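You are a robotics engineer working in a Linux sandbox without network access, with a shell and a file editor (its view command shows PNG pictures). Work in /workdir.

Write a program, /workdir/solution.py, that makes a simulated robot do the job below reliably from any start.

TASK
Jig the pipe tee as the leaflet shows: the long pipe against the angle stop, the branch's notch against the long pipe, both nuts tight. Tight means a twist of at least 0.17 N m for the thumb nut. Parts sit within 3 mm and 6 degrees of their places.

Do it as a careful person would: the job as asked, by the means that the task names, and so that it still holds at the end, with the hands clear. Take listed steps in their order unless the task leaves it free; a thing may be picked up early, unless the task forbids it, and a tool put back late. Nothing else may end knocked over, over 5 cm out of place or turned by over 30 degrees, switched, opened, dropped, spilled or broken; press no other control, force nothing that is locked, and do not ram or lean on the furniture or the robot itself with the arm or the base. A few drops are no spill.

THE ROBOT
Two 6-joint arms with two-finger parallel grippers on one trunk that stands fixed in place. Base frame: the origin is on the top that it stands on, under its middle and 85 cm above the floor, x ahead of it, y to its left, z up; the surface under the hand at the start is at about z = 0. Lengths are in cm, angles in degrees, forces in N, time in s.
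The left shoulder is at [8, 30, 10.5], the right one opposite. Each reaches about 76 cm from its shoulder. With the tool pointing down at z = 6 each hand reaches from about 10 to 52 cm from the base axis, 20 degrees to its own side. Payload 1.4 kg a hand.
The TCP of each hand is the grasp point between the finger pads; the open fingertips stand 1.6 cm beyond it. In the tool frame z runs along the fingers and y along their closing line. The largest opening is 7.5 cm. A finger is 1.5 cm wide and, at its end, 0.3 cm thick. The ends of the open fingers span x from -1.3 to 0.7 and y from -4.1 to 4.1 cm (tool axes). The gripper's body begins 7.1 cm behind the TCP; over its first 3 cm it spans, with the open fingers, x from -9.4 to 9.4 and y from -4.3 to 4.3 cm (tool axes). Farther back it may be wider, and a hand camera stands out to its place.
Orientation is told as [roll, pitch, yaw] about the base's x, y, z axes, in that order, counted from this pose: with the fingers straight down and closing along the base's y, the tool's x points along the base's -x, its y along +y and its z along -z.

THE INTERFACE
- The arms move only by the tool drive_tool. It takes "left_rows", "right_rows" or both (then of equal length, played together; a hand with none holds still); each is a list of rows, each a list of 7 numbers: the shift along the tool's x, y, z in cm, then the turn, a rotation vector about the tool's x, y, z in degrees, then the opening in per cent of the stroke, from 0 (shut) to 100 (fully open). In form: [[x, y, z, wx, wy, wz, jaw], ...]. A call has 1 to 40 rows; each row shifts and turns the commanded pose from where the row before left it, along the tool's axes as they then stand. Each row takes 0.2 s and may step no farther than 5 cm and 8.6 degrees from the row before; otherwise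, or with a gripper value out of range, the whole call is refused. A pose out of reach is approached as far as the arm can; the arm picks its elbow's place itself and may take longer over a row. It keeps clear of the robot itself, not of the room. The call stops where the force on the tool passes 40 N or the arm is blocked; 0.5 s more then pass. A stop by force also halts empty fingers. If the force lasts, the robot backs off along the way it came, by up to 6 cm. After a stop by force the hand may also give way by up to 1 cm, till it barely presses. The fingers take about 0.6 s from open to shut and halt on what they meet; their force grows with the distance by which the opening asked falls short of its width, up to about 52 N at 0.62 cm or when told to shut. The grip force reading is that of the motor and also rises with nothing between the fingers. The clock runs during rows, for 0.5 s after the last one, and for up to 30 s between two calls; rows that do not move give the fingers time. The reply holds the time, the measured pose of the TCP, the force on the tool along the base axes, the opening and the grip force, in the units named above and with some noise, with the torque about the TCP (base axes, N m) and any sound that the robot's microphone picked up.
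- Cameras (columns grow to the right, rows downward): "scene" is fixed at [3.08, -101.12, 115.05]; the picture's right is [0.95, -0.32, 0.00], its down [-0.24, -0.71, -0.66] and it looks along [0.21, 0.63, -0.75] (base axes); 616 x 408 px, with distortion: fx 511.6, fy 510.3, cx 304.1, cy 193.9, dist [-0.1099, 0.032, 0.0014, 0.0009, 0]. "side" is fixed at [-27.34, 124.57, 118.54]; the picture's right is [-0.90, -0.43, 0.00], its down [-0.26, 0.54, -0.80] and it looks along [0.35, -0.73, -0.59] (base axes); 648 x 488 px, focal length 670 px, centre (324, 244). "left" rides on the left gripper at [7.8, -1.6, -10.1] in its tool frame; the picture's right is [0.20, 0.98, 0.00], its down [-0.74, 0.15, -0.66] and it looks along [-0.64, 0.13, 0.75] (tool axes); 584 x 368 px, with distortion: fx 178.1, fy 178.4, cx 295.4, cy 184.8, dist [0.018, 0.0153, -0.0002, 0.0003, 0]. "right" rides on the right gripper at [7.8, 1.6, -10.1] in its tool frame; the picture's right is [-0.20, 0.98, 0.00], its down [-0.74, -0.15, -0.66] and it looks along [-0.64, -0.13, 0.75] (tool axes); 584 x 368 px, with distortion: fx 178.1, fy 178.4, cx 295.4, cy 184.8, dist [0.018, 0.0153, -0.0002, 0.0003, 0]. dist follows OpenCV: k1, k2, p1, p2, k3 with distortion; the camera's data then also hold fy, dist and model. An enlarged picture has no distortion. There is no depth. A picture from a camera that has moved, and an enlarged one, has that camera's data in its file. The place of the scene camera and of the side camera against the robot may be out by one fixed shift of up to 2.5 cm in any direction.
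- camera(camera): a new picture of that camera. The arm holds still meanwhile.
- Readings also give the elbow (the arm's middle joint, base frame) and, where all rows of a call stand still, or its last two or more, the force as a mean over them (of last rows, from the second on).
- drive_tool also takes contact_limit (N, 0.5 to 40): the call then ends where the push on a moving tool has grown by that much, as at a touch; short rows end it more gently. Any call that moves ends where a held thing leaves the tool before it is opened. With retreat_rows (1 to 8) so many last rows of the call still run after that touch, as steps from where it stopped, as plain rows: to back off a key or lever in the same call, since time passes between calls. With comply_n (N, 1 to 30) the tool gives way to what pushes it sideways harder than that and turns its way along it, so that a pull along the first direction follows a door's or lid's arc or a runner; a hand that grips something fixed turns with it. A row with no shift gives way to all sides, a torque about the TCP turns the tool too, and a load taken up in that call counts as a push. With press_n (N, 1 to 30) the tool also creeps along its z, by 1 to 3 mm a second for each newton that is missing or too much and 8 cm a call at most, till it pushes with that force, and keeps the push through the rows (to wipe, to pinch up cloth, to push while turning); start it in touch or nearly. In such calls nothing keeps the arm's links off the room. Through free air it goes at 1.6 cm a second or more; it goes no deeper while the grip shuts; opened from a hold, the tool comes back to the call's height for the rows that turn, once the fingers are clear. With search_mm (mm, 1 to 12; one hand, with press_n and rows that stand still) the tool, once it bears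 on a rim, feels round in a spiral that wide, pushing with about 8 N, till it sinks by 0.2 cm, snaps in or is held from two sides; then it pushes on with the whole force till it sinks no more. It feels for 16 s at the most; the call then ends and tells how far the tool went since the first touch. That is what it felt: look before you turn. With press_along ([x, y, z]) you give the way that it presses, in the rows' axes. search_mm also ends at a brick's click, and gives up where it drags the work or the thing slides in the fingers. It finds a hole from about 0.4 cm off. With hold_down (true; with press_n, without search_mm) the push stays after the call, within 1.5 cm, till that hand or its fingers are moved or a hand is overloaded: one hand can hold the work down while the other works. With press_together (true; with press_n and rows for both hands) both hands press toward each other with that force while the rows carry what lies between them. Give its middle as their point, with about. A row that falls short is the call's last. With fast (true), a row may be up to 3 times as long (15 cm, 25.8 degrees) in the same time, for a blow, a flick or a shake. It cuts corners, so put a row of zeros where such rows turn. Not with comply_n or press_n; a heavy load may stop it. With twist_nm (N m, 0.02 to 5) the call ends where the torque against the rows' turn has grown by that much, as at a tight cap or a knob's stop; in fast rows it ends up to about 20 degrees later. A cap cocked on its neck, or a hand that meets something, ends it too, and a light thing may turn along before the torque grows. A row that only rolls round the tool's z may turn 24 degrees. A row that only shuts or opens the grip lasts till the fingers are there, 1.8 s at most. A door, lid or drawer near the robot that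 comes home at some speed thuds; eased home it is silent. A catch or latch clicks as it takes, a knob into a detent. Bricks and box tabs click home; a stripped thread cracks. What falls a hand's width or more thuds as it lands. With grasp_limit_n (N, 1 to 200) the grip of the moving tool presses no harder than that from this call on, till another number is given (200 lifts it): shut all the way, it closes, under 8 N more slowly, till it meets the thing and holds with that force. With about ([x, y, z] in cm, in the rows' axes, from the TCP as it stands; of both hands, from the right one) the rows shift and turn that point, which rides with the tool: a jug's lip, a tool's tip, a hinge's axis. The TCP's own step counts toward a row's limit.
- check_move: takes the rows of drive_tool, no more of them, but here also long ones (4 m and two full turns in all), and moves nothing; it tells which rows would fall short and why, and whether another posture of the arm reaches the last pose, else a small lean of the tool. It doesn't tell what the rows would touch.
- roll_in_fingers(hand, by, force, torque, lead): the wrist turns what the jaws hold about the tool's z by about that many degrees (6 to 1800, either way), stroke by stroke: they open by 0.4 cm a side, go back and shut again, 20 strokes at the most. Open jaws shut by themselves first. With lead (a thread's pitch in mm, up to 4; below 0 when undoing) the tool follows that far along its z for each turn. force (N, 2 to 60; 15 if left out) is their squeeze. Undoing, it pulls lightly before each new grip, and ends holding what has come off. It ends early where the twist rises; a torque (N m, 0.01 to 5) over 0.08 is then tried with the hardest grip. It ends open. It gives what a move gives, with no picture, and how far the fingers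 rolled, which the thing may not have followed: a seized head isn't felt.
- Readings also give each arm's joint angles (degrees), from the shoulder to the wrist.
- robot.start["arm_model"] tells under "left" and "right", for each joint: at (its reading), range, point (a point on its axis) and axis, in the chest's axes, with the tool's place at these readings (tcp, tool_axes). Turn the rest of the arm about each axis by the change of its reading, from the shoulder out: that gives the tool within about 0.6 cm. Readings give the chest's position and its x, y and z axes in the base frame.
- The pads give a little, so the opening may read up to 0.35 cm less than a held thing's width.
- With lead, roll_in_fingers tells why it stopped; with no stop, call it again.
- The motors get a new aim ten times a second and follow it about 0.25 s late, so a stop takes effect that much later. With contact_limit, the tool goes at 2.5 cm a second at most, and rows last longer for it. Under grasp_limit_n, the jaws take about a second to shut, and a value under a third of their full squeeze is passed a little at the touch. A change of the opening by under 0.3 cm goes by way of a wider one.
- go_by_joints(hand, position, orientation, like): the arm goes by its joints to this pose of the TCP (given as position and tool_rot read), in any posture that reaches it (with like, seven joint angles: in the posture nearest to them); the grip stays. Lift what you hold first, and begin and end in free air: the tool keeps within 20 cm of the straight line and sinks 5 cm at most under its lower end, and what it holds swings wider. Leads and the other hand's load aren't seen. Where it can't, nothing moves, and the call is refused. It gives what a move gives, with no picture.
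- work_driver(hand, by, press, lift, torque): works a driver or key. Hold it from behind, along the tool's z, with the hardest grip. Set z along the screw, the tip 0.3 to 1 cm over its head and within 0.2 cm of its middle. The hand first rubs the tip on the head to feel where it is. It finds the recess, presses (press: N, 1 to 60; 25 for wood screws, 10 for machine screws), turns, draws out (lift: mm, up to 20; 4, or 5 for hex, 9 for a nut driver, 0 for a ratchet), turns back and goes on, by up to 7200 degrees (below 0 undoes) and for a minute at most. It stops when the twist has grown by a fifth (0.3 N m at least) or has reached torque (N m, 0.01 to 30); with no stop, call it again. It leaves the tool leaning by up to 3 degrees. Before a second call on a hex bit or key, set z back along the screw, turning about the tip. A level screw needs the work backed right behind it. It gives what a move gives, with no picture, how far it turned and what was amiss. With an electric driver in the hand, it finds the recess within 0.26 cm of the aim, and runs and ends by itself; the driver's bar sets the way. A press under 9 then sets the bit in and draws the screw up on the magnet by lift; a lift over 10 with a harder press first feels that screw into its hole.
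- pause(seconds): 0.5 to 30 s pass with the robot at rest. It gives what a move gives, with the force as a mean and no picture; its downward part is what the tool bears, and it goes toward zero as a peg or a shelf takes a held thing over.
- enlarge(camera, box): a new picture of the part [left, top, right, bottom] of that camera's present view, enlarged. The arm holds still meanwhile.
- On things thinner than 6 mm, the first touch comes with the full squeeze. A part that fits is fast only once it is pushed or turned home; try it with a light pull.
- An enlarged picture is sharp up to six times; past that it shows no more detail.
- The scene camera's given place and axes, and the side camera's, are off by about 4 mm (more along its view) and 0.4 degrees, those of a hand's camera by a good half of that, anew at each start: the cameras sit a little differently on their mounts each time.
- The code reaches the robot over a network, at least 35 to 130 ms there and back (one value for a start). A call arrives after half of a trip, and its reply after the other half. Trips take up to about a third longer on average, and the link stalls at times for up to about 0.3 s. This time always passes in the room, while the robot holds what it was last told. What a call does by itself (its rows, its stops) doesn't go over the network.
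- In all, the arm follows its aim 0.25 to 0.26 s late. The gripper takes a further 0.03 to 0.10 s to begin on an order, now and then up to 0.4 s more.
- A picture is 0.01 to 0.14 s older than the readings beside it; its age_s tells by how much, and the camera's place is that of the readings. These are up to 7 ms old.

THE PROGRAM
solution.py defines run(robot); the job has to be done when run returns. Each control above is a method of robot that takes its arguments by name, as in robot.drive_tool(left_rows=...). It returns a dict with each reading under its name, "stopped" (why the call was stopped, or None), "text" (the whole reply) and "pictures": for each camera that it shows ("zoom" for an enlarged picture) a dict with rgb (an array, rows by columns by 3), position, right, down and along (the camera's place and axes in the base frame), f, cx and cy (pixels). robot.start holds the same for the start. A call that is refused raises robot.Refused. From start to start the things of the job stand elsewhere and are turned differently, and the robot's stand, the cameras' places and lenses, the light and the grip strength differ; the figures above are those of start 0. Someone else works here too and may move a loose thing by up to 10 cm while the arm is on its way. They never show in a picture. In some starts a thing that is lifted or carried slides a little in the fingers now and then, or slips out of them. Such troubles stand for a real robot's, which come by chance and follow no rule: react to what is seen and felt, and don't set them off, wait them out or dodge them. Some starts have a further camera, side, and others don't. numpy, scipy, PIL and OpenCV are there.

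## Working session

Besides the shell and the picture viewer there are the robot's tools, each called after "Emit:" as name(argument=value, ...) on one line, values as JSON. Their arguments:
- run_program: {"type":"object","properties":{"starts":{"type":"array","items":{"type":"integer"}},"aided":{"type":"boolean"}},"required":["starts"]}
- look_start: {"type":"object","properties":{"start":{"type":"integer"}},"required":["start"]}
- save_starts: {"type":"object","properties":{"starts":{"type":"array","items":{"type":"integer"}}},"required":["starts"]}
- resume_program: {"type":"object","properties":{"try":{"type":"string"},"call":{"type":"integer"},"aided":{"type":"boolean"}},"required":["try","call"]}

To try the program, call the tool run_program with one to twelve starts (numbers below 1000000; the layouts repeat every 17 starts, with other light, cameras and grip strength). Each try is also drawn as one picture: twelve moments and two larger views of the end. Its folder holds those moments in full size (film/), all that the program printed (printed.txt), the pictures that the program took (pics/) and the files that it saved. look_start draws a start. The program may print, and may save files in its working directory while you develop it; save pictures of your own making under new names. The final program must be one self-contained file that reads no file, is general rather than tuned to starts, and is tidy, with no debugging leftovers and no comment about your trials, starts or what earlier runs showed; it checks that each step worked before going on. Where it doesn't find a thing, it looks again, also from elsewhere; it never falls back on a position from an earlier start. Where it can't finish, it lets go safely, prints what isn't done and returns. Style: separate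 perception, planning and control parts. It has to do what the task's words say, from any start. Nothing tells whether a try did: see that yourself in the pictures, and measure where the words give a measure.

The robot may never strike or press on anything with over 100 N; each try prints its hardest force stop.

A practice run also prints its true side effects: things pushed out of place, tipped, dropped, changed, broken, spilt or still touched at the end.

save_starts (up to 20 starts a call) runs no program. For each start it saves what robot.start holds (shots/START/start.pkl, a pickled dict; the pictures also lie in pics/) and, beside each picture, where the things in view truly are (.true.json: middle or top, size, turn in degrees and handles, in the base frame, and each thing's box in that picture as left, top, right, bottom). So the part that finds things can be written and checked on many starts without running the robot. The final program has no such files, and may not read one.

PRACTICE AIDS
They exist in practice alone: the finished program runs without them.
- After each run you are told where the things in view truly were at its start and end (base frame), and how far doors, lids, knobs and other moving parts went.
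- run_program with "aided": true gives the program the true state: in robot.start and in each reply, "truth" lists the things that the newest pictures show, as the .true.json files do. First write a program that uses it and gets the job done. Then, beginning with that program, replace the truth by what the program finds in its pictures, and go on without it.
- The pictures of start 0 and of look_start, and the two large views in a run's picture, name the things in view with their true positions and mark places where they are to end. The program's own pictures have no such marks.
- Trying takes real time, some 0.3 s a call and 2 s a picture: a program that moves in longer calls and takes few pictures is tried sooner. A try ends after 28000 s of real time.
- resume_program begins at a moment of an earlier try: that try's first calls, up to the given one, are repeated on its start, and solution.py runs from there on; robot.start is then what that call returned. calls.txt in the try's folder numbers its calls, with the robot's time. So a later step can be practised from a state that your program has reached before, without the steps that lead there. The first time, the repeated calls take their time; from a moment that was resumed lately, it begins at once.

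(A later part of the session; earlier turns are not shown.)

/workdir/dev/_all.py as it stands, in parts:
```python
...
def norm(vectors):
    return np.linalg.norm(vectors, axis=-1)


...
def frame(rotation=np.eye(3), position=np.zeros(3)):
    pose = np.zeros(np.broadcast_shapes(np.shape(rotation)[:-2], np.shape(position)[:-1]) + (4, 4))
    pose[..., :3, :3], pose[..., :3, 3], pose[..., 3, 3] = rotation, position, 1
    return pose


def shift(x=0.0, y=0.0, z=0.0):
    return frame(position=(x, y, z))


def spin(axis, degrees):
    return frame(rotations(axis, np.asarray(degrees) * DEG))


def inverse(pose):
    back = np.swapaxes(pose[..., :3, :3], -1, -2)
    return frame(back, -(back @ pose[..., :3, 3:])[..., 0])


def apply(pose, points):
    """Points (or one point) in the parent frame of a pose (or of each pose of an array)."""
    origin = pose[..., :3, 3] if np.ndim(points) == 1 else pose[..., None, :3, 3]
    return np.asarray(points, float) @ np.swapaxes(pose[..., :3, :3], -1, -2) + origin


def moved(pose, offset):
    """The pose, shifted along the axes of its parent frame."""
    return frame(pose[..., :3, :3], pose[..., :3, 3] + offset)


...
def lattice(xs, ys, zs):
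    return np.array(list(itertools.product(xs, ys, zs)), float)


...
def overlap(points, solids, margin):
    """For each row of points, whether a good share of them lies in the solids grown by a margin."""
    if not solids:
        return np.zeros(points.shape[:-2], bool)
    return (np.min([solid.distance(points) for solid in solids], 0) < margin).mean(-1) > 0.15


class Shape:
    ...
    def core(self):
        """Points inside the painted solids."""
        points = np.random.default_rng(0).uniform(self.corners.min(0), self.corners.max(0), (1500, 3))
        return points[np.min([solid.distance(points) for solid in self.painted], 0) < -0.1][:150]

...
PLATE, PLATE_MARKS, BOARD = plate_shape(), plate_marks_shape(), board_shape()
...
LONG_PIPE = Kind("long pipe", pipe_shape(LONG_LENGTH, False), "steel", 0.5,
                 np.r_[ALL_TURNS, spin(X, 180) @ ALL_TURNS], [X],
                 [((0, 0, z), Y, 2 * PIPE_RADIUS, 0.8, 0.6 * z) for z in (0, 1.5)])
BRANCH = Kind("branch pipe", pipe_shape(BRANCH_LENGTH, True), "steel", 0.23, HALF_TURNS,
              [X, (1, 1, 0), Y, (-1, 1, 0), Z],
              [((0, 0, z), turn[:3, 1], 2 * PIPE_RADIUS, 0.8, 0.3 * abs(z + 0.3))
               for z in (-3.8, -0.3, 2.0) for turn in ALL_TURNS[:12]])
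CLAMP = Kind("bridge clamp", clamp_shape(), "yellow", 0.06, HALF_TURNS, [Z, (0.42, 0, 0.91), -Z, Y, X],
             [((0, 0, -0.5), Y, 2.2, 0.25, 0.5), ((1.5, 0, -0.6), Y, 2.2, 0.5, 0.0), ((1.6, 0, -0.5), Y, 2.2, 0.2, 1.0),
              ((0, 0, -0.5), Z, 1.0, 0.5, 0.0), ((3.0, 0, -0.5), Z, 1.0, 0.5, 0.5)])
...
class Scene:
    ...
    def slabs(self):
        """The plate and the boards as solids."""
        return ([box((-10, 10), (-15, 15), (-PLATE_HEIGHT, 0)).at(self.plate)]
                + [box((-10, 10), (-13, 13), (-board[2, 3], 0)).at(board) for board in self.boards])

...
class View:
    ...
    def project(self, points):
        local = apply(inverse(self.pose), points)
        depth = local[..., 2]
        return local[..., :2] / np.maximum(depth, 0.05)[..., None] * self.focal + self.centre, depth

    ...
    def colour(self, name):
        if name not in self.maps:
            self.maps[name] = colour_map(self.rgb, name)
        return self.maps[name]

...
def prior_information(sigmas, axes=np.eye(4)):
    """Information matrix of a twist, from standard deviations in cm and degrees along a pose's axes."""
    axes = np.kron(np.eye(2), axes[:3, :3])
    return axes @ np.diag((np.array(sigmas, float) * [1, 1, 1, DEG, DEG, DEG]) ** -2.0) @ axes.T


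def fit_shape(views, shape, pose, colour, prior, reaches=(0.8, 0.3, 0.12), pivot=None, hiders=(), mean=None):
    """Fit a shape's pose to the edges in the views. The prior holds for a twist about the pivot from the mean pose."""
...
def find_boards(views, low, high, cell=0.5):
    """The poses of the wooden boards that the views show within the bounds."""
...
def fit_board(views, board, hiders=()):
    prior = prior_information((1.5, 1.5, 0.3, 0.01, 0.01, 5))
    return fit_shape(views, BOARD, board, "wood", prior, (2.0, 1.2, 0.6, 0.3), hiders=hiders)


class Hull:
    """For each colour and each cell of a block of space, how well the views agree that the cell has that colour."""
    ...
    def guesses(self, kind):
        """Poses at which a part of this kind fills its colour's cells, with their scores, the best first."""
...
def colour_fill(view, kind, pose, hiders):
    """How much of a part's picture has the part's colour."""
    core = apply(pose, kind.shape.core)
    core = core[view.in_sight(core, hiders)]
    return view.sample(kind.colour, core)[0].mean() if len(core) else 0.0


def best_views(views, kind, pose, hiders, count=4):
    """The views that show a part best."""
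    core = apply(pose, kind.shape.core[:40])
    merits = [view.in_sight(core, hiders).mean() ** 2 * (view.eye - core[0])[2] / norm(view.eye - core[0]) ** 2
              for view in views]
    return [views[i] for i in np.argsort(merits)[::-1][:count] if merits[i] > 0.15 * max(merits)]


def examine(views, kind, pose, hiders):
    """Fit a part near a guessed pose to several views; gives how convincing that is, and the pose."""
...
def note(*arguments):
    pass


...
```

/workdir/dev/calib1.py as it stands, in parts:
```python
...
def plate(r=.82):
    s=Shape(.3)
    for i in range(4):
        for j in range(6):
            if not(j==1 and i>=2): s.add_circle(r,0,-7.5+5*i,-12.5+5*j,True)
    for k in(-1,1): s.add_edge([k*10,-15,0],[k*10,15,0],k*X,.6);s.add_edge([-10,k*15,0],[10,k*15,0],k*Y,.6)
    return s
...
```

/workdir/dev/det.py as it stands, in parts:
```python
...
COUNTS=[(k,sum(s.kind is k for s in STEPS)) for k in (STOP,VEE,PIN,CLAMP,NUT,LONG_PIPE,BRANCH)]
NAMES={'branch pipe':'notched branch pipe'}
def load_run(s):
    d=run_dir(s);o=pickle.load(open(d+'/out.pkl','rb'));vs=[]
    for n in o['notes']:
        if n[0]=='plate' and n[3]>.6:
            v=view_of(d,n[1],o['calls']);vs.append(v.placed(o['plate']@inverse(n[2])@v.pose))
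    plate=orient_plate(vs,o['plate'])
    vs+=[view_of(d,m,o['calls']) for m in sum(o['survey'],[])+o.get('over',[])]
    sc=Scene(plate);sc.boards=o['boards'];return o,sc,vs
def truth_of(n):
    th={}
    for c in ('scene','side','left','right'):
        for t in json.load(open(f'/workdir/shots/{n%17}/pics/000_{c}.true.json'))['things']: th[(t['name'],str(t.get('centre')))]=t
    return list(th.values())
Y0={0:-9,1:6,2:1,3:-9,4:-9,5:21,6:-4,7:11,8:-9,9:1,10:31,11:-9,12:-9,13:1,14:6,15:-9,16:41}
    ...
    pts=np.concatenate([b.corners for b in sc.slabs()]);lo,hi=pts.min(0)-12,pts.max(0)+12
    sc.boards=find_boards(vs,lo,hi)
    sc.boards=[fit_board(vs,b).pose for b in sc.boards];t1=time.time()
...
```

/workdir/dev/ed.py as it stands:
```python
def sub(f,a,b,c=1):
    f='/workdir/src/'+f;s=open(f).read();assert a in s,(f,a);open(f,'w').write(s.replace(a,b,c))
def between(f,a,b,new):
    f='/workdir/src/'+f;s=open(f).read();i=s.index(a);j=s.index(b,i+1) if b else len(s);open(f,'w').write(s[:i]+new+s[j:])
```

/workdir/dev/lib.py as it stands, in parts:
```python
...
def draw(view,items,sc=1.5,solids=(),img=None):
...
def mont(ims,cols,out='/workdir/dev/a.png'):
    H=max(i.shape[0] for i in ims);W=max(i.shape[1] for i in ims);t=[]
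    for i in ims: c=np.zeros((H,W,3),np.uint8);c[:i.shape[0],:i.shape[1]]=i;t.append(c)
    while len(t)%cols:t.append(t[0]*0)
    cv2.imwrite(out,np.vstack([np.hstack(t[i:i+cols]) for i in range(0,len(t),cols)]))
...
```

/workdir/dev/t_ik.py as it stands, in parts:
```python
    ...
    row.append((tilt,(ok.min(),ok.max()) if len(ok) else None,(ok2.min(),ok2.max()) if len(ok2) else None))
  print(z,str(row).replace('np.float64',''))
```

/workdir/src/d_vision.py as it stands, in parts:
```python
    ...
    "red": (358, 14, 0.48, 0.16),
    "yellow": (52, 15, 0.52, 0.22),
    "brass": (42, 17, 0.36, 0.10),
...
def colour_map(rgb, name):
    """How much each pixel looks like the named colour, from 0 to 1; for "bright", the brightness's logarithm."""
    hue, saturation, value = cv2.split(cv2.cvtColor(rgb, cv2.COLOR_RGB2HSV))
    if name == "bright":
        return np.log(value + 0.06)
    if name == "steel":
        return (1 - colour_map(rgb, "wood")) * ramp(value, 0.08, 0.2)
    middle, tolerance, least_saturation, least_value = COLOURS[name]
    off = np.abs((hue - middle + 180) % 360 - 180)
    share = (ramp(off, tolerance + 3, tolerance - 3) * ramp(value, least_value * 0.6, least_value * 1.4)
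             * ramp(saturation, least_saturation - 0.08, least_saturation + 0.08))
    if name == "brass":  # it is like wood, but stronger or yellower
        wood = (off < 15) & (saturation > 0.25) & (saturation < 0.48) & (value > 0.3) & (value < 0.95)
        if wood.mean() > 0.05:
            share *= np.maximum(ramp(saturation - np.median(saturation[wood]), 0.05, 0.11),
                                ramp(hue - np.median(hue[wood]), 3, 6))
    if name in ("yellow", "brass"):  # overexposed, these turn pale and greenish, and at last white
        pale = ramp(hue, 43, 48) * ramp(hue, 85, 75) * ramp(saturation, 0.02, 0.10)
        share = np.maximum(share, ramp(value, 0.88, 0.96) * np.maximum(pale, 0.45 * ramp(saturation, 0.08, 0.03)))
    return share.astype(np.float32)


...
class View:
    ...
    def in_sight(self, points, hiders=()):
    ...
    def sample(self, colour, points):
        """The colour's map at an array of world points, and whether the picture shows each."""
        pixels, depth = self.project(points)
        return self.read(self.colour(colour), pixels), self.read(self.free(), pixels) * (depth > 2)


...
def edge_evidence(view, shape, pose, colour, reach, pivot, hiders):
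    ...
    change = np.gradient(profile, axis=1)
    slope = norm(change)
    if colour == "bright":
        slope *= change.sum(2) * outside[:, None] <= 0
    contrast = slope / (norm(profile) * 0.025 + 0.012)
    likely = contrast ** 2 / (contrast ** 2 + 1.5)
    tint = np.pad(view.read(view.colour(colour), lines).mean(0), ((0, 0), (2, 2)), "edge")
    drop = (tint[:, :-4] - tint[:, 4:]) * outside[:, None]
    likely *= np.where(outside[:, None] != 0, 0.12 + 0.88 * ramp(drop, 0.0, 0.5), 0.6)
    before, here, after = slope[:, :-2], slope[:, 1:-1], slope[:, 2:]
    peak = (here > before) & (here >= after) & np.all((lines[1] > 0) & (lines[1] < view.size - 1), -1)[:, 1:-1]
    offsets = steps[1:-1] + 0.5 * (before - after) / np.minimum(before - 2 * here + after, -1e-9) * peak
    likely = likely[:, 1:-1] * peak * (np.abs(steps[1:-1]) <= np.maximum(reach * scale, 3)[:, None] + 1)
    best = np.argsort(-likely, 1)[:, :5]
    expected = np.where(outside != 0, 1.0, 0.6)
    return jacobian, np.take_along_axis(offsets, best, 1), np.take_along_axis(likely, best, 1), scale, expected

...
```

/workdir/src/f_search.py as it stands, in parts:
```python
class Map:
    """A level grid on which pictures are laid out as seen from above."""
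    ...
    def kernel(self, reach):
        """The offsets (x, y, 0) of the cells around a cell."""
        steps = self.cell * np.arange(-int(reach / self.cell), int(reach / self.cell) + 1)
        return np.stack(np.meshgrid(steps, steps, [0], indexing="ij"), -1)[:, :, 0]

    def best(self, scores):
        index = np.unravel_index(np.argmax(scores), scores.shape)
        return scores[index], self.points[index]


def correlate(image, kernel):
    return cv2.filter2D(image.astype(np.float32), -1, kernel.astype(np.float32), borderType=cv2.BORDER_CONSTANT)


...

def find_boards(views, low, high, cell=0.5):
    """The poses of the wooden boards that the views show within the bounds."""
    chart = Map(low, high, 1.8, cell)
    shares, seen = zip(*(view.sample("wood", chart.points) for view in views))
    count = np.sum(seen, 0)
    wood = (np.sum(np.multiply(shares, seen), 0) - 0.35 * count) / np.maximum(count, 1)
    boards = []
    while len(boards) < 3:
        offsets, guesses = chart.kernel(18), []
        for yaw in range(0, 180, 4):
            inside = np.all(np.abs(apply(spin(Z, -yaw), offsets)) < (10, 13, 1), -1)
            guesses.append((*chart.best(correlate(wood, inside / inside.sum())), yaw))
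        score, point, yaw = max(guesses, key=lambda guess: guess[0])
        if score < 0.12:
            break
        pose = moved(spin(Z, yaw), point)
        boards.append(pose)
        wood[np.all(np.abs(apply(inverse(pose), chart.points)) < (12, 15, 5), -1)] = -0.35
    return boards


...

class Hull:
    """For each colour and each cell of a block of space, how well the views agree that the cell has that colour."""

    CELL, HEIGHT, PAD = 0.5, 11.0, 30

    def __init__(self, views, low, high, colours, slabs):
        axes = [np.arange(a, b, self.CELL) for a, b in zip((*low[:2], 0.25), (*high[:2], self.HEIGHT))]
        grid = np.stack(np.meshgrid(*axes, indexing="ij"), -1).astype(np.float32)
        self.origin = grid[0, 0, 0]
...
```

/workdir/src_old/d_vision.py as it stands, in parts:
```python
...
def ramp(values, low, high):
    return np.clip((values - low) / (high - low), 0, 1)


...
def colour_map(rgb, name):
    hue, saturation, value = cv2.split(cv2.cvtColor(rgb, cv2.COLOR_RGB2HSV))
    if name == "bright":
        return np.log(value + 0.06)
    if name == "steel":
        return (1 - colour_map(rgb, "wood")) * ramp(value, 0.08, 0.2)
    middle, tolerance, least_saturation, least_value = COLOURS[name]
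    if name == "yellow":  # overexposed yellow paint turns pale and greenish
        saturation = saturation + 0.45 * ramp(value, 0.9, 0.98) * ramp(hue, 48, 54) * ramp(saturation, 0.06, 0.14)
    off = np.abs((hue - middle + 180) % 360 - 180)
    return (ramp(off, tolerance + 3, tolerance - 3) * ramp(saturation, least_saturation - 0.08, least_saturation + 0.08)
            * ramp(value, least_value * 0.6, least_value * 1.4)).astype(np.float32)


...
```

View /workdir/dev/b.png

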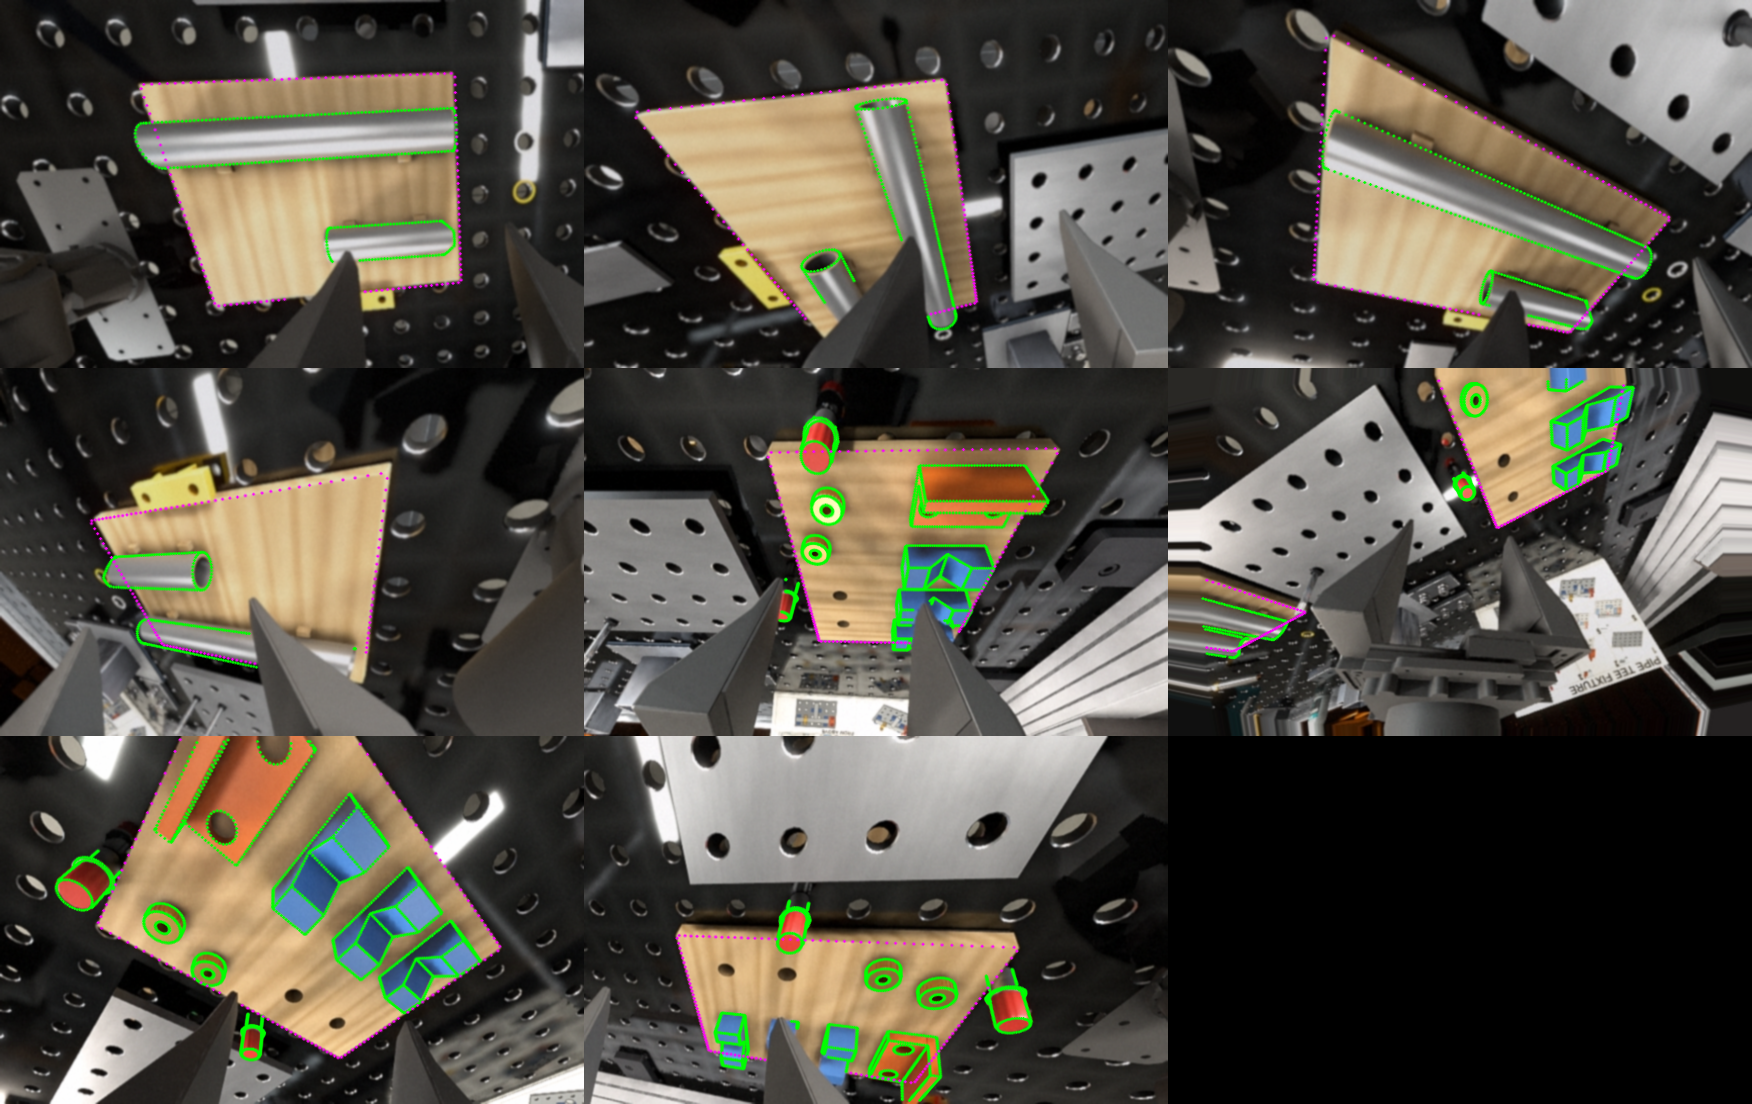

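```bash
cd /workdir && cat > dev/t.py <<'E'
from det import *
import _all
_all.note=lambda *a:0
ims=[]
for s,k in ((1,LONG_PIPE),(31,LONG_PIPE),(31,CLAMP),(28,CLAMP)):
    o,sc,vs=load_run(s);T=sc.plate@inverse(shift(32.5,Y0[s%17],3))
    pts=np.concatenate([b.corners for b in sc.slabs()]);lo,hi=pts.min(0)-12,pts.max(0)+12
    sc.boards=[fit_board(vs,b).pose for b in find_boards(vs,lo,hi)]
    t=[t for t in truth_of(s) if t['name']==k.name][0];c=apply(T,np.array(t['centre']));print(s,t,[b[:3,3] for b in sc.boards])
    H=Hull(vs,c-20,c+20,[k.colour],sc.slabs());scs,ps=H.guesses(k);m=apply(ps,k.middle);i=np.argmax(norm(m-c)<1.0);print(i,scs[i],scs[0],m[i]-c,ps[i][2,:3])
    hid=sc.slabs();ch=best_views(vs,k,ps[i],hid);me,p=examine(ch,k,ps[i],hid);print(me,apply(p,k.middle)-c,overlap(apply(p,k.shape.core[:30]),sc.slabs(),-.4))
    for v in ch:
        f=fit_shape([v],k.shape,p,k.colour,prior_information((.15,.15,.15,1,1,1)),(.35,.15),c,hid);print('   %.2f %d %.2f'%(f.support,f.count,colour_fill(v,k,f.pose,hid)),v.eye,v.focal[0])
        im=draw(v,[(k.shape,f.pose)]+[(BOARD,b,(255,0,255)) for b in sc.boards],1);ims.append(cv2.resize(im,(460,290)))
    while len(ims)%4: ims.append(ims[0]*0)
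mont(ims,4)
E
python dev/t.py
```

```text
1 {'name': 'long pipe', 'centre': [28.2, -19.9, 3.3], 'size': [3.4, 3.4, 24.5], 'yaw': -78.0, 'tilt': 90, 'foot_top_z': [1.5, 5.0], 'box': [383, -59, 458, 100]} [array([30.75, 41.18,  2.06]), array([ 30.18, -24.96,   1.61])]
0 0.5966720091863444 0.5966720091863444 [-0.67 -0.16  0.38] [1. 0. 0.]
0.41520112764265393 [-0.24  0.04 -0.38] False
   0.40 202 0.86 [30.09 -6.71 24.85] 270.7
   0.48 193 0.99 [ 15.91 -22.71  22.68] 255.9
   0.50 131 0.67 [11.85 20.4  30.72] 178.1
   0.41 157 0.89 [ 11.38 -41.46  25.52] 301.0
31 {'name': 'long pipe', 'centre': [29.2, -19.0, 3.3], 'size': [3.4, 3.4, 24.5], 'yaw': -90.0, 'tilt': 90, 'foot_top_z': [1.5, 5.0], 'box': [373, -57, 441, 112]} [array([31.35, 34.69,  2.09]), array([ 29.68, -25.82,   1.58])]
0 0.6371375953607237 0.6371375953607237 [-0.12  0.17  0.38] [1. 0. 0.]
0.4565381060925831 [-0.03  0.17  0.06] False
   0.74 202 1.00 [ 36.76 -24.64  30.82] 283.3
   0.33 204 0.94 [21.08 -6.81 26.49] 326.6
   0.53 172 1.00 [ 13.97 -19.3   25.68] 266.3
   0.28 190 0.73 [35.5  15.04 24.03] 301.0
31 {'name': 'bridge clamp', 'centre': [30.9, -35.2, 1.0], 'size': [7.4, 2.2, 2.1], 'yaw': 180.0, 'tilt': 0, 'foot_top_z': [0.0, 2.1], 'box': [147, -56, 234, 83]} [array([31.35, 34.69,  2.09]), array([ 29.68, -25.82,   1.58])]
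0 0.14963048885506192 0.14963048885506192 [-0.54  0.56  0.21] [0. 1. 0.]
0.2330241995618699 [-0.12  1.05 -0.36] False
   0.15 150 0.36 [ 15.13 -44.51  21.51] 291.5
   0.39 127 0.79 [ 13.97 -19.3   25.68] 266.3
   0.34 113 0.49 [ 17.83 -29.81  30.81] 178.1
   0.41 61 0.31 [ 36.76 -24.64  30.82] 283.3
28 {'name': 'bridge clamp', 'centre': [39.4, -27.4, 1.0], 'size': [7.4, 2.2, 2.1], 'yaw': 21.0, 'tilt': 0, 'foot_top_z': [0.0, 2.1], 'box': [290, 66, 337, 137]} [array([28.74, 22.37,  2.15]), array([ 32.08, -39.03,   1.97])]
76 0.45100016230956697 0.5491938175750257 [-0.05  0.58  0.69] [0. 0. 1.]
0.7686924711376487 [ 0.07 -0.05 -0.12] True
   0.89 100 1.00 [ 27.47 -20.6   22.78] 287.3
   0.75 93 0.98 [ 20.65 -16.15  25.45] 223.3
   0.89 76 0.93 [ 16.85 -29.57  30.96] 178.1
   0.74 72 0.54 [25.83 -9.2  26.85] 284.7
```

View /workdir/dev/a.png

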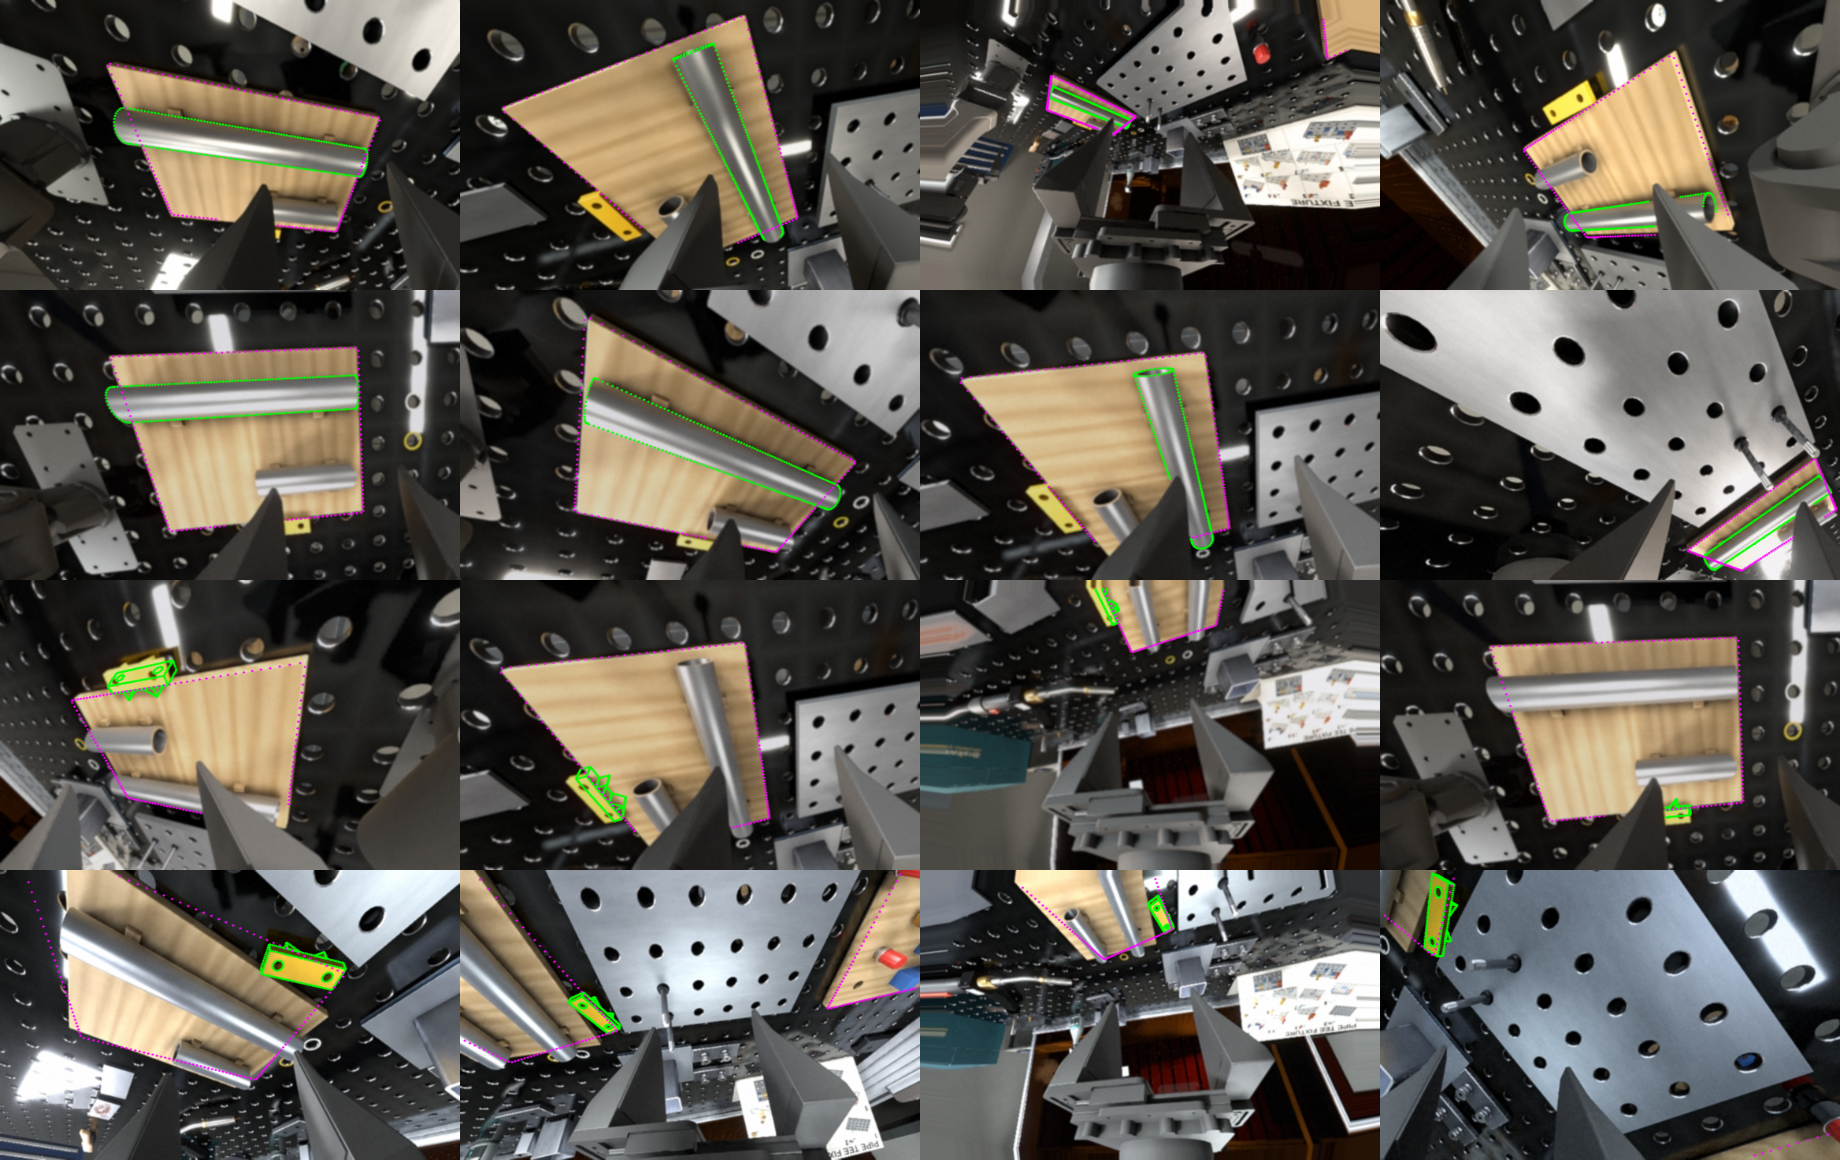

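```bash
cd /workdir && cat > dev/t.py <<'E'
from det import *
import _all
_all.note=lambda *a:0
ims=[]
for s,k in ((1,LONG_PIPE),(31,LONG_PIPE),(28,LONG_PIPE)):
    o,sc,vs=load_run(s);T=sc.plate@inverse(shift(32.5,Y0[s%17],3))
    t=[t for t in truth_of(s) if t['name']==k.name][0];c=apply(T,np.array(t['centre']))
    p=moved(frame(T[:3,:3])@spin(Z,t['yaw']+90)@spin(Y,90),c)
    for v in best_views(vs,k,p,[])[:2]:
        f=fit_shape([v],k.shape,p,k.colour,prior_information((.25,.25,.25,1,1,1)),(.5,.35,.15),c,[])
        u=v.project(apply(f.pose,np.array([0,0,-5.])))[0].astype(int);sc_=4
        im=draw(v,[(k.shape,f.pose)],sc_);cut=lambda im:im[max(0,(u[1]-45)*sc_):(u[1]+45)*sc_,max(0,(u[0]-55)*sc_):(u[0]+55)*sc_]
        st=cv2.resize((v.colour('steel')*255).astype(np.uint8),None,fx=sc_,fy=sc_)[...,None].repeat(3,2)
        ims+=[cut(im),cut(draw(v,[(k.shape,f.pose)],sc_,img=st))];print(f.support)
mont(ims,4)
E
python dev/t.py
```

```text
0.4704271392247131
0.3999097068228826
0.5511370997016972
0.33776522359621935
0.7168861064930567
0.3465690524996424
```

View /workdir/dev/a.png

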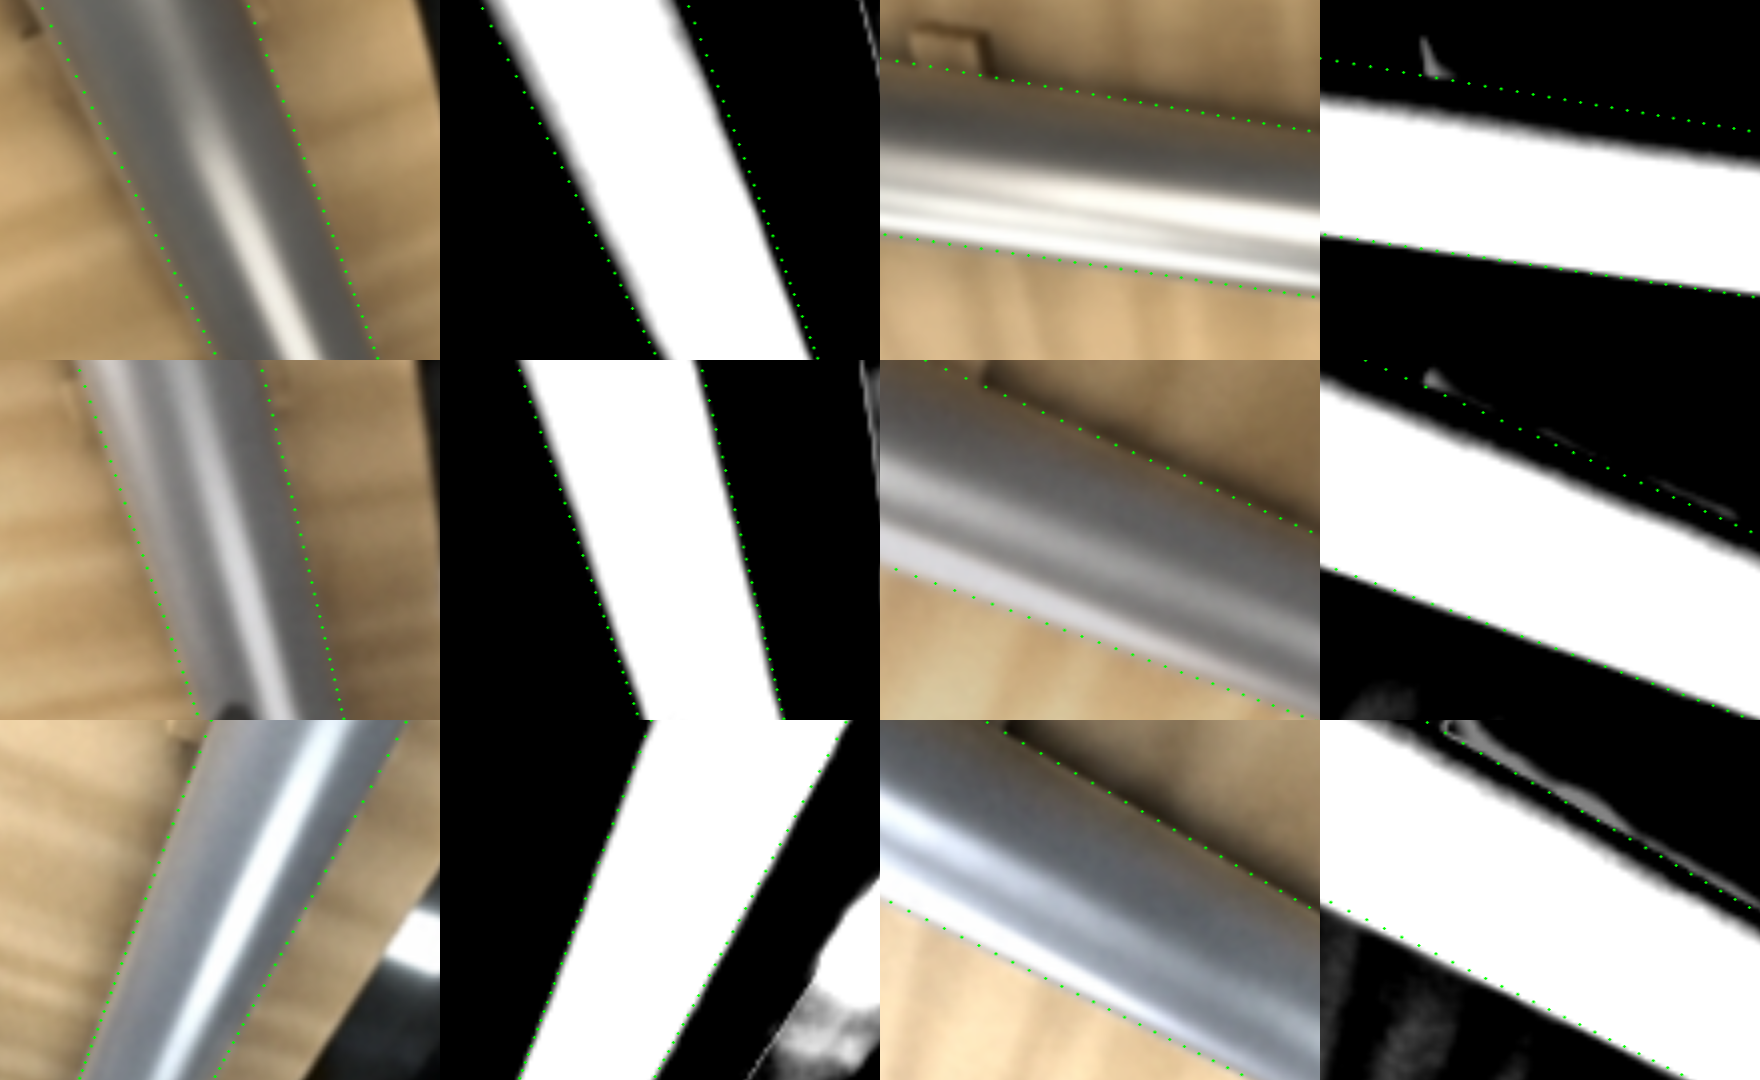

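```bash
cd /workdir && python - <<'E'
import sys;sys.path.insert(0,'/workdir/dev')
from ed import *
sub('d_vision.py',"    likely *= np.where(outside[:, None] != 0, 0.12 + 0.88 * ramp(drop, 0.0, 0.5), 0.6)","""    plain = 0.75 if colour == "steel" else 0.12  # steel mirrors what is around it, so its colour tells little
    likely *= np.where(outside[:, None] != 0, plain + (1 - plain) * ramp(drop, 0.0, 0.5), 0.6)""")
sub('d_vision.py','''    "yellow": (52, 15, 0.52, 0.22),''','''    "yellow": (52, 15, 0.28, 0.22),''')
sub('d_vision.py','''    if name == "brass":  # it is like wood, but stronger or yellower''','''    if name == "yellow":
        share *= np.maximum(ramp(saturation, 0.46, 0.6), ramp(hue, 43, 48))
    if name == "brass":  # it is like wood, but stronger or yellower''')
between('f_search.py','def find_boards(','class Hull','''def find_boards(views, low, high):
    """The poses of the wooden boards that the views show within the bounds."""
    chart = Map(low, high, 1.8, 0.5)
    total, wood = 1e-3, 0.0
    for view in views:
        share, seen = view.sample("wood", chart.points)
        weight = seen / norm(chart.points - view.eye) ** 2 * 400
        total, wood = total + weight, wood + weight * (share + 0.8 * view.sample("steel", chart.points)[0] * 0.5 - 0.5)
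    wood /= np.maximum(total, 0.2)
    boards, offsets = [], chart.kernel(18)
    while len(boards) < 3:
        guesses = []
        for yaw in range(0, 180, 4):
            inside = np.all(np.abs(apply(spin(Z, -yaw), offsets)) < (10, 13, 1), -1)
            score, point = chart.best(correlate(wood, inside / inside.sum()))
            guesses.append((score, moved(spin(Z, yaw), point)))
        score, pose = max(guesses, key=lambda guess: guess[0])
        if score < 0.08:
            break
        close = sorted(views, key=lambda view: -view.in_sight(apply(pose, BOARD.points)).sum() / norm(view.eye - pose[:3, 3]))
        prior = prior_information((2.5, 2.5, 0.3, 0.01, 0.01, 8))
        fits = [fit_shape(close[:6], BOARD, pose @ spin(Z, yaw), "wood", prior, (3.0, 2.0, 1.2, 0.6, 0.3))
                for yaw in (0, -10, 10, 90)]
        note("board", score, [round(fit.support, 2) for fit in fits])
        boards.append(max(fits, key=lambda fit: fit.support).pose)
        wood[np.all(np.abs(apply(inverse(boards[-1]), chart.points)) < (12, 15, 5), -1)] = -0.5
    return boards


''')
sub('f_search.py','0.8 * view.sample("steel", chart.points)[0] * 0.5','0.4 * view.sample("steel", chart.points)[0]')
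E
sed -i '/fit_board/d' dev/det.py; sed -i 's/sc.boards=find_boards(vs,lo,hi)/sc.boards=find_boards(vs,lo,hi);t1=time.time()/' dev/det.py
(python dev/det.py -v 28 1 26 30 > /tmp/o1 &  python dev/det.py -v 31 29 32 4 >/tmp/o2; wait); cat /tmp/o1 /tmp/o2 | grep "^[0-9]\|board\|pipe 0.[5-9]\|clamp 0.[3-9]" | sed 's/np.float64//g; s/\(\.[0-9][0-9]\)[0-9]*/\1/g; s/[()]//g'
```

```text
   board 0.29 [0.48, 0.48, 0.48, 0.1]
   board 0.27 [0.6, 0.6, 0.6, 0.24]
   guess bridge clamp 0.62 [0.83, 0.83, 0.83, 0.83, 0.78, 0.52, 0.62, 0.41, 0.61, 0.51, 0.52, 0.51] [ 39.19 -28.45   0.74]
   guess long pipe 0.64 [0.7, 0.63, 0.59] [ 32.98 -35.68   3.37]
   guess branch pipe 0.65 [0.56, 0.6, 0.55, 0.52, 0.51, 0.53, 0.54, 0.55, 0.52, 0.57, 0.55, 0.57] [ 39.04 -44.9    3.34]
28 11 angle-0.1 0.1 0.3 vee-0.2 -0.0 0.2 vee-0.2 -0.1 0.2 vee-0.1 -0.0 0.3 locking-0.2 0.2 0.4 locking-0.2 -0.0 0.3 bridge0.2 -0.2 -0.3 thumb-0.3 0.0 0.2 thumb-0.1 0.1 0.2 long0.0 -0.1 0.1 branch0.0 0.2 0.0 [2.2, 1.65] t 2.9 5.2 37.4
   board 0.35 [0.49, 0.49, 0.49, 0.24]
   board 0.35 [0.65, 0.65, 0.65, 0.1]
   guess bridge clamp 0.65 [0.83, 0.81, 0.82, 0.83, 0.81, 0.81, 0.65, 0.49, 0.66, 0.38, 0.25, 0.48, 0.19, 0.27, 0.18] [ 32.83 -36.17   0.75]
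   guess long pipe 0.61 [0.56, 0.46, 0.49] [ 28.98 -19.95   3.23]
   guess branch pipe 0.61 [0.57, 0.57, 0.57, 0.54, 0.53, 0.49, 0.52, 0.49, 0.52, 0.55, 0.54, 0.42] [ 37.14 -27.83   3.18]
1 11 angle0.1 0.1 -0.1 vee0.3 0.1 -0.1 vee0.2 0.1 -0.0 vee0.2 0.1 -0.0 locking0.0 0.0 0.0 locking0.1 0.0 -0.0 bridge-0.3 -0.1 -0.2 thumb0.1 0.1 -0.1 thumb0.1 0.1 -0.1 long-0.3 0.0 -0.1 branch-0.3 -0.1 -0.1 [1.66, 2.12] t 2.5 5.4 48.6
   board 0.41 [0.47, 0.47, 0.47, 0.09]
   board 0.29 [0.51, 0.51, 0.51, 0.14]
   guess bridge clamp 0.35 [0.43, 0.19, 0.23, 0.43, 0.24, 0.38, 0.22, 0.19, 0.18, 0.16, 0.1, 0.13, 0.14, 0.15, 0.1] [ 20.8  -33.25   1.7 ]
   guess long pipe 0.62 [0.69, 0.59, 0.69] [ 35.32 -27.11   3.23]
   guess branch pipe 0.58 [0.63, 0.58, 0.48, 0.54, 0.56, 0.57, 0.55, 0.53, 0.56, 0.58, 0.56, 0.43] [ 39.67 -37.47   3.2 ]
26 10 angle-0.1 -0.2 0.3 vee-0.3 0.1 0.0 vee-0.4 0.0 0.2 locking-0.1 -0.0 0.0 locking-0.3 -0.1 0.3 bridge0.1 -0.1 -0.1 thumb-0.3 -0.0 0.0 thumb-0.1 -0.1 0.2 long0.1 -0.1 -0.1 branch0.2 -0.2 -0.1 [2.07, 1.54] t 3.6 4.7 34.6
   board 0.37 [0.51, 0.51, 0.51, 0.31]
   board 0.23 [0.47, 0.47, 0.47, 0.14]
   guess bridge clamp 0.45 [0.71, 0.71, 0.37, 0.52, 0.33, 0.69, 0.43, 0.36, 0.31, 0.43, 0.47, 0.33] [ 21.31 -41.18   1.29]
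   guess long pipe 0.63 [0.73, 0.64, 0.62] [ 31.31 -24.02   3.55]
   guess branch pipe 0.59 [0.6, 0.67, 0.6, 0.58, 0.63, 0.58, 0.56, 0.59, 0.6, 0.57, 0.59, 0.63] [ 37.01 -33.59   3.64]
30 11 angle0.1 -0.1 0.0 vee0.1 -0.2 0.0 vee0.1 -0.3 0.1 vee0.1 -0.2 0.1 locking0.1 0.0 0.1 locking0.1 -0.1 0.0 bridge0.1 -0.0 0.3 thumb0.1 -0.1 0.0 thumb0.0 -0.1 0.1 long0.1 -0.1 0.2 branch0.0 -0.1 0.3 [2.16, 1.82] t 2.0 2.9 35.5
   board 0.35 [0.61, 0.61, 0.61, 0.12]
   board 0.30 [0.49, 0.49, 0.49, 0.19]
   guess bridge clamp 0.54 [0.75, 0.75, 0.74, 0.35, 0.62, 0.61, 0.5, 0.46, 0.43, 0.33, 0.3, 0.34] [ 31.69 -36.92   0.72]
   guess long pipe 0.63 [0.56, 0.47, 0.47] [ 29.58 -20.69   3.37]
   guess branch pipe 0.63 [0.53, 0.43, 0.51, 0.43, 0.44, 0.43, 0.43, 0.43, 0.42, 0.44, 0.45, 0.44] [ 35.86 -30.1    2.96]
31 11 angle0.1 -0.0 -0.0 vee0.0 -0.1 -0.1 vee-0.0 -0.0 0.1 vee0.0 0.0 0.0 locking0.0 0.1 -0.1 locking0.1 -0.1 0.1 bridge-0.1 0.1 -0.3 thumb0.1 -0.0 -0.0 thumb0.0 -0.0 -0.0 long-0.0 0.2 0.1 branch0.1 0.1 -0.3 [2.12, 1.6] t 3.6 4.6 43.5
   board 0.37 [0.65, 0.65, 0.65, 0.37]
   board 0.27 [0.67, 0.67, 0.67, 0.32]
   guess bridge clamp 0.66 [0.44, 0.39, 0.29, 0.7, 0.54, 0.7] [ 33.61 -26.66   1.01]
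   guess long pipe 0.64 [0.7, 0.58, 0.7] [ 31.27 -34.79   3.21]
   guess branch pipe 0.67 [0.54, 0.56, 0.54, 0.53, 0.53, 0.53, 0.51, 0.51, 0.46, 0.54, 0.51, 0.52] [ 34.43 -45.55   3.23]
29 11 angle-0.1 -0.1 -0.1 vee0.1 -0.0 -0.2 vee-0.1 0.1 -0.0 vee-0.1 0.1 -0.0 locking-0.0 -0.0 -0.0 locking0.1 -0.1 0.0 bridge0.0 -0.1 -0.1 thumb-0.1 0.1 -0.1 thumb-0.1 0.0 -0.1 long0.1 -0.0 -0.1 branch0.1 -0.1 -0.1 [2.1, 1.58] t 3.2 4.5 40.1
   board 0.36 [0.62, 0.62, 0.62, 0.36]
   board 0.30 [0.63, 0.63, 0.63, 0.34]
   guess bridge clamp 0.43 [0.73, 0.73, 0.73, 0.73, 0.61, 0.7, 0.49, 0.5, 0.31, 0.44, 0.41, 0.45] [ 22.52 -51.94   1.42]
   guess long pipe 0.61 [0.68, 0.6, 0.55] [ 33.92 -34.99   3.26]
   guess branch pipe 0.65 [0.63, 0.56, 0.49, 0.5, 0.58, 0.53, 0.51, 0.49, 0.46, 0.56, 0.58, 0.58] [ 39.59 -44.54   3.35]
32 11 angle-0.0 0.0 0.0 vee-0.1 -0.0 -0.0 vee-0.1 -0.1 0.1 vee-0.1 -0.0 -0.0 locking-0.0 -0.0 0.1 locking0.1 0.0 0.0 bridge0.0 0.1 0.1 thumb-0.0 0.0 -0.1 thumb-0.1 -0.0 0.0 long-0.1 0.1 -0.0 branch-0.1 0.1 0.0 [2.12, 1.55] t 3.4 5.2 29.1
   board 0.39 [0.48, 0.48, 0.48, 0.33]
   board 0.25 [0.43, 0.43, 0.43, 0.25]
   guess bridge clamp 0.45 [0.24, 0.04, 0.24, 0.1, 0.14, 0.09, 0.16, 0.07, 0.16, 0.05, 0.0, 0.06] [ 23.13 -50.4    1.56]
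   guess bridge clamp 0.43 [0.5, 0.3, 0.5, 0.5, 0.5, 0.5, 0.32, 0.31, 0.16, 0.22, 0.24, 0.25, 0.14, 0.09, 0.11] [ 18.08 -45.78   1.85]
   guess bridge clamp 0.43 [0.04, 0.35, 0.0, 0.11, 0.11, 0.08, 0.12, 0.0, 0.1, 0.11, 0.12, 0.05] [ 25.53 -50.84   0.91]
   guess bridge clamp 0.38 [0.35, 0.06, 0.0, 0.06, 0.0, 0.0, 0.0, 0.0, 0.0, 0.09] [ 26.69 -50.84   0.97]
   guess long pipe 0.60 [0.59, 0.45, 0.5] [ 31.72 -37.2    3.25]
   guess branch pipe 0.52 [0.59, 0.5, 0.59, 0.57, 0.51, 0.6, 0.59, 0.54, 0.53, 0.6, 0.59, 0.59] [ 37.28 -47.     3.33]
4 11 angle-0.1 -0.1 -0.0 vee-0.2 -0.0 -0.2 vee0.0 -0.0 -0.0 vee-0.2 -0.0 -0.1 locking0.0 -0.1 0.1 locking0.1 -0.0 -0.1 bridge0.0 -0.1 0.0 thumb-0.2 -0.0 -0.2 thumb-0.1 0.0 -0.1 long0.0 -0.1 -0.1 branch0.1 -0.2 0.0 [2.01, 1.6] t 2.5 3.0 46.8
```

```bash
cd /workdir && cat > dev/t.py <<'E'
from det import *
import _all
_all.note=lambda *a:0
ims=[];k=BRANCH
for s in (26,28,29,30,31,32,1,4):
    o,sc,vs=load_run(s);T=sc.plate@inverse(shift(32.5,Y0[s%17],3))
    t=[t for t in truth_of(s) if t['name']=='notched branch pipe'][0];c=apply(T,np.array(t['centre']))
    p=moved(frame(T[:3,:3])@spin(Z,t['yaw']+90)@spin(Y,90),c);e=apply(p,np.array([0,0,5.]))
    ch=sorted([v for v in vs if v.in_sight(e+lattice((-1,1),(-1,1),(0,1.5))).all()],key=lambda v:-v.focal[0]*(v.eye-e)[2]/norm(v.eye-e)**2)[:3]
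    for v in ch:
        u,d=v.project(e);r=4*v.focal[0]/norm(v.eye-e);N=220
        M=np.array([[N/(2*r),0,N/2-u[0]*N/(2*r)],[0,N/(2*r),N/2-u[1]*N/(2*r)]])
        im=(cv2.warpAffine(v.rgb,M,(N,N),flags=cv2.INTER_CUBIC).clip(0,1)[...,::-1]*255).astype(np.uint8).copy()
        cv2.putText(im,f'{s} '+str(apply(inverse(p),v.eye).round().astype(int)),(2,14),0,.45,(0,255,0));ims.append(im)
    while len(ims)%3: ims.append(ims[0]*0)
mont(ims,6)
E
python dev/t.py; ls start0/pics runs | head -40
```

```text
runs:
002_start7
003_start7
004_start14
005_start14
006_start14
007_start2
007_start6
007_start8
008_start17
008_start18
008_start19
008_start20
008_start21
008_start22
008_start23
008_start24
008_start25
009_start1
009_start26
009_start27
009_start28
009_start29
009_start30
009_start31
009_start32
009_start33
009_start4
009_start5
009_start6

start0/pics:
000_left.json
000_left.png
000_right.json
000_right.png
000_scene.json
000_scene.png
000_side.json
000_side.png
```

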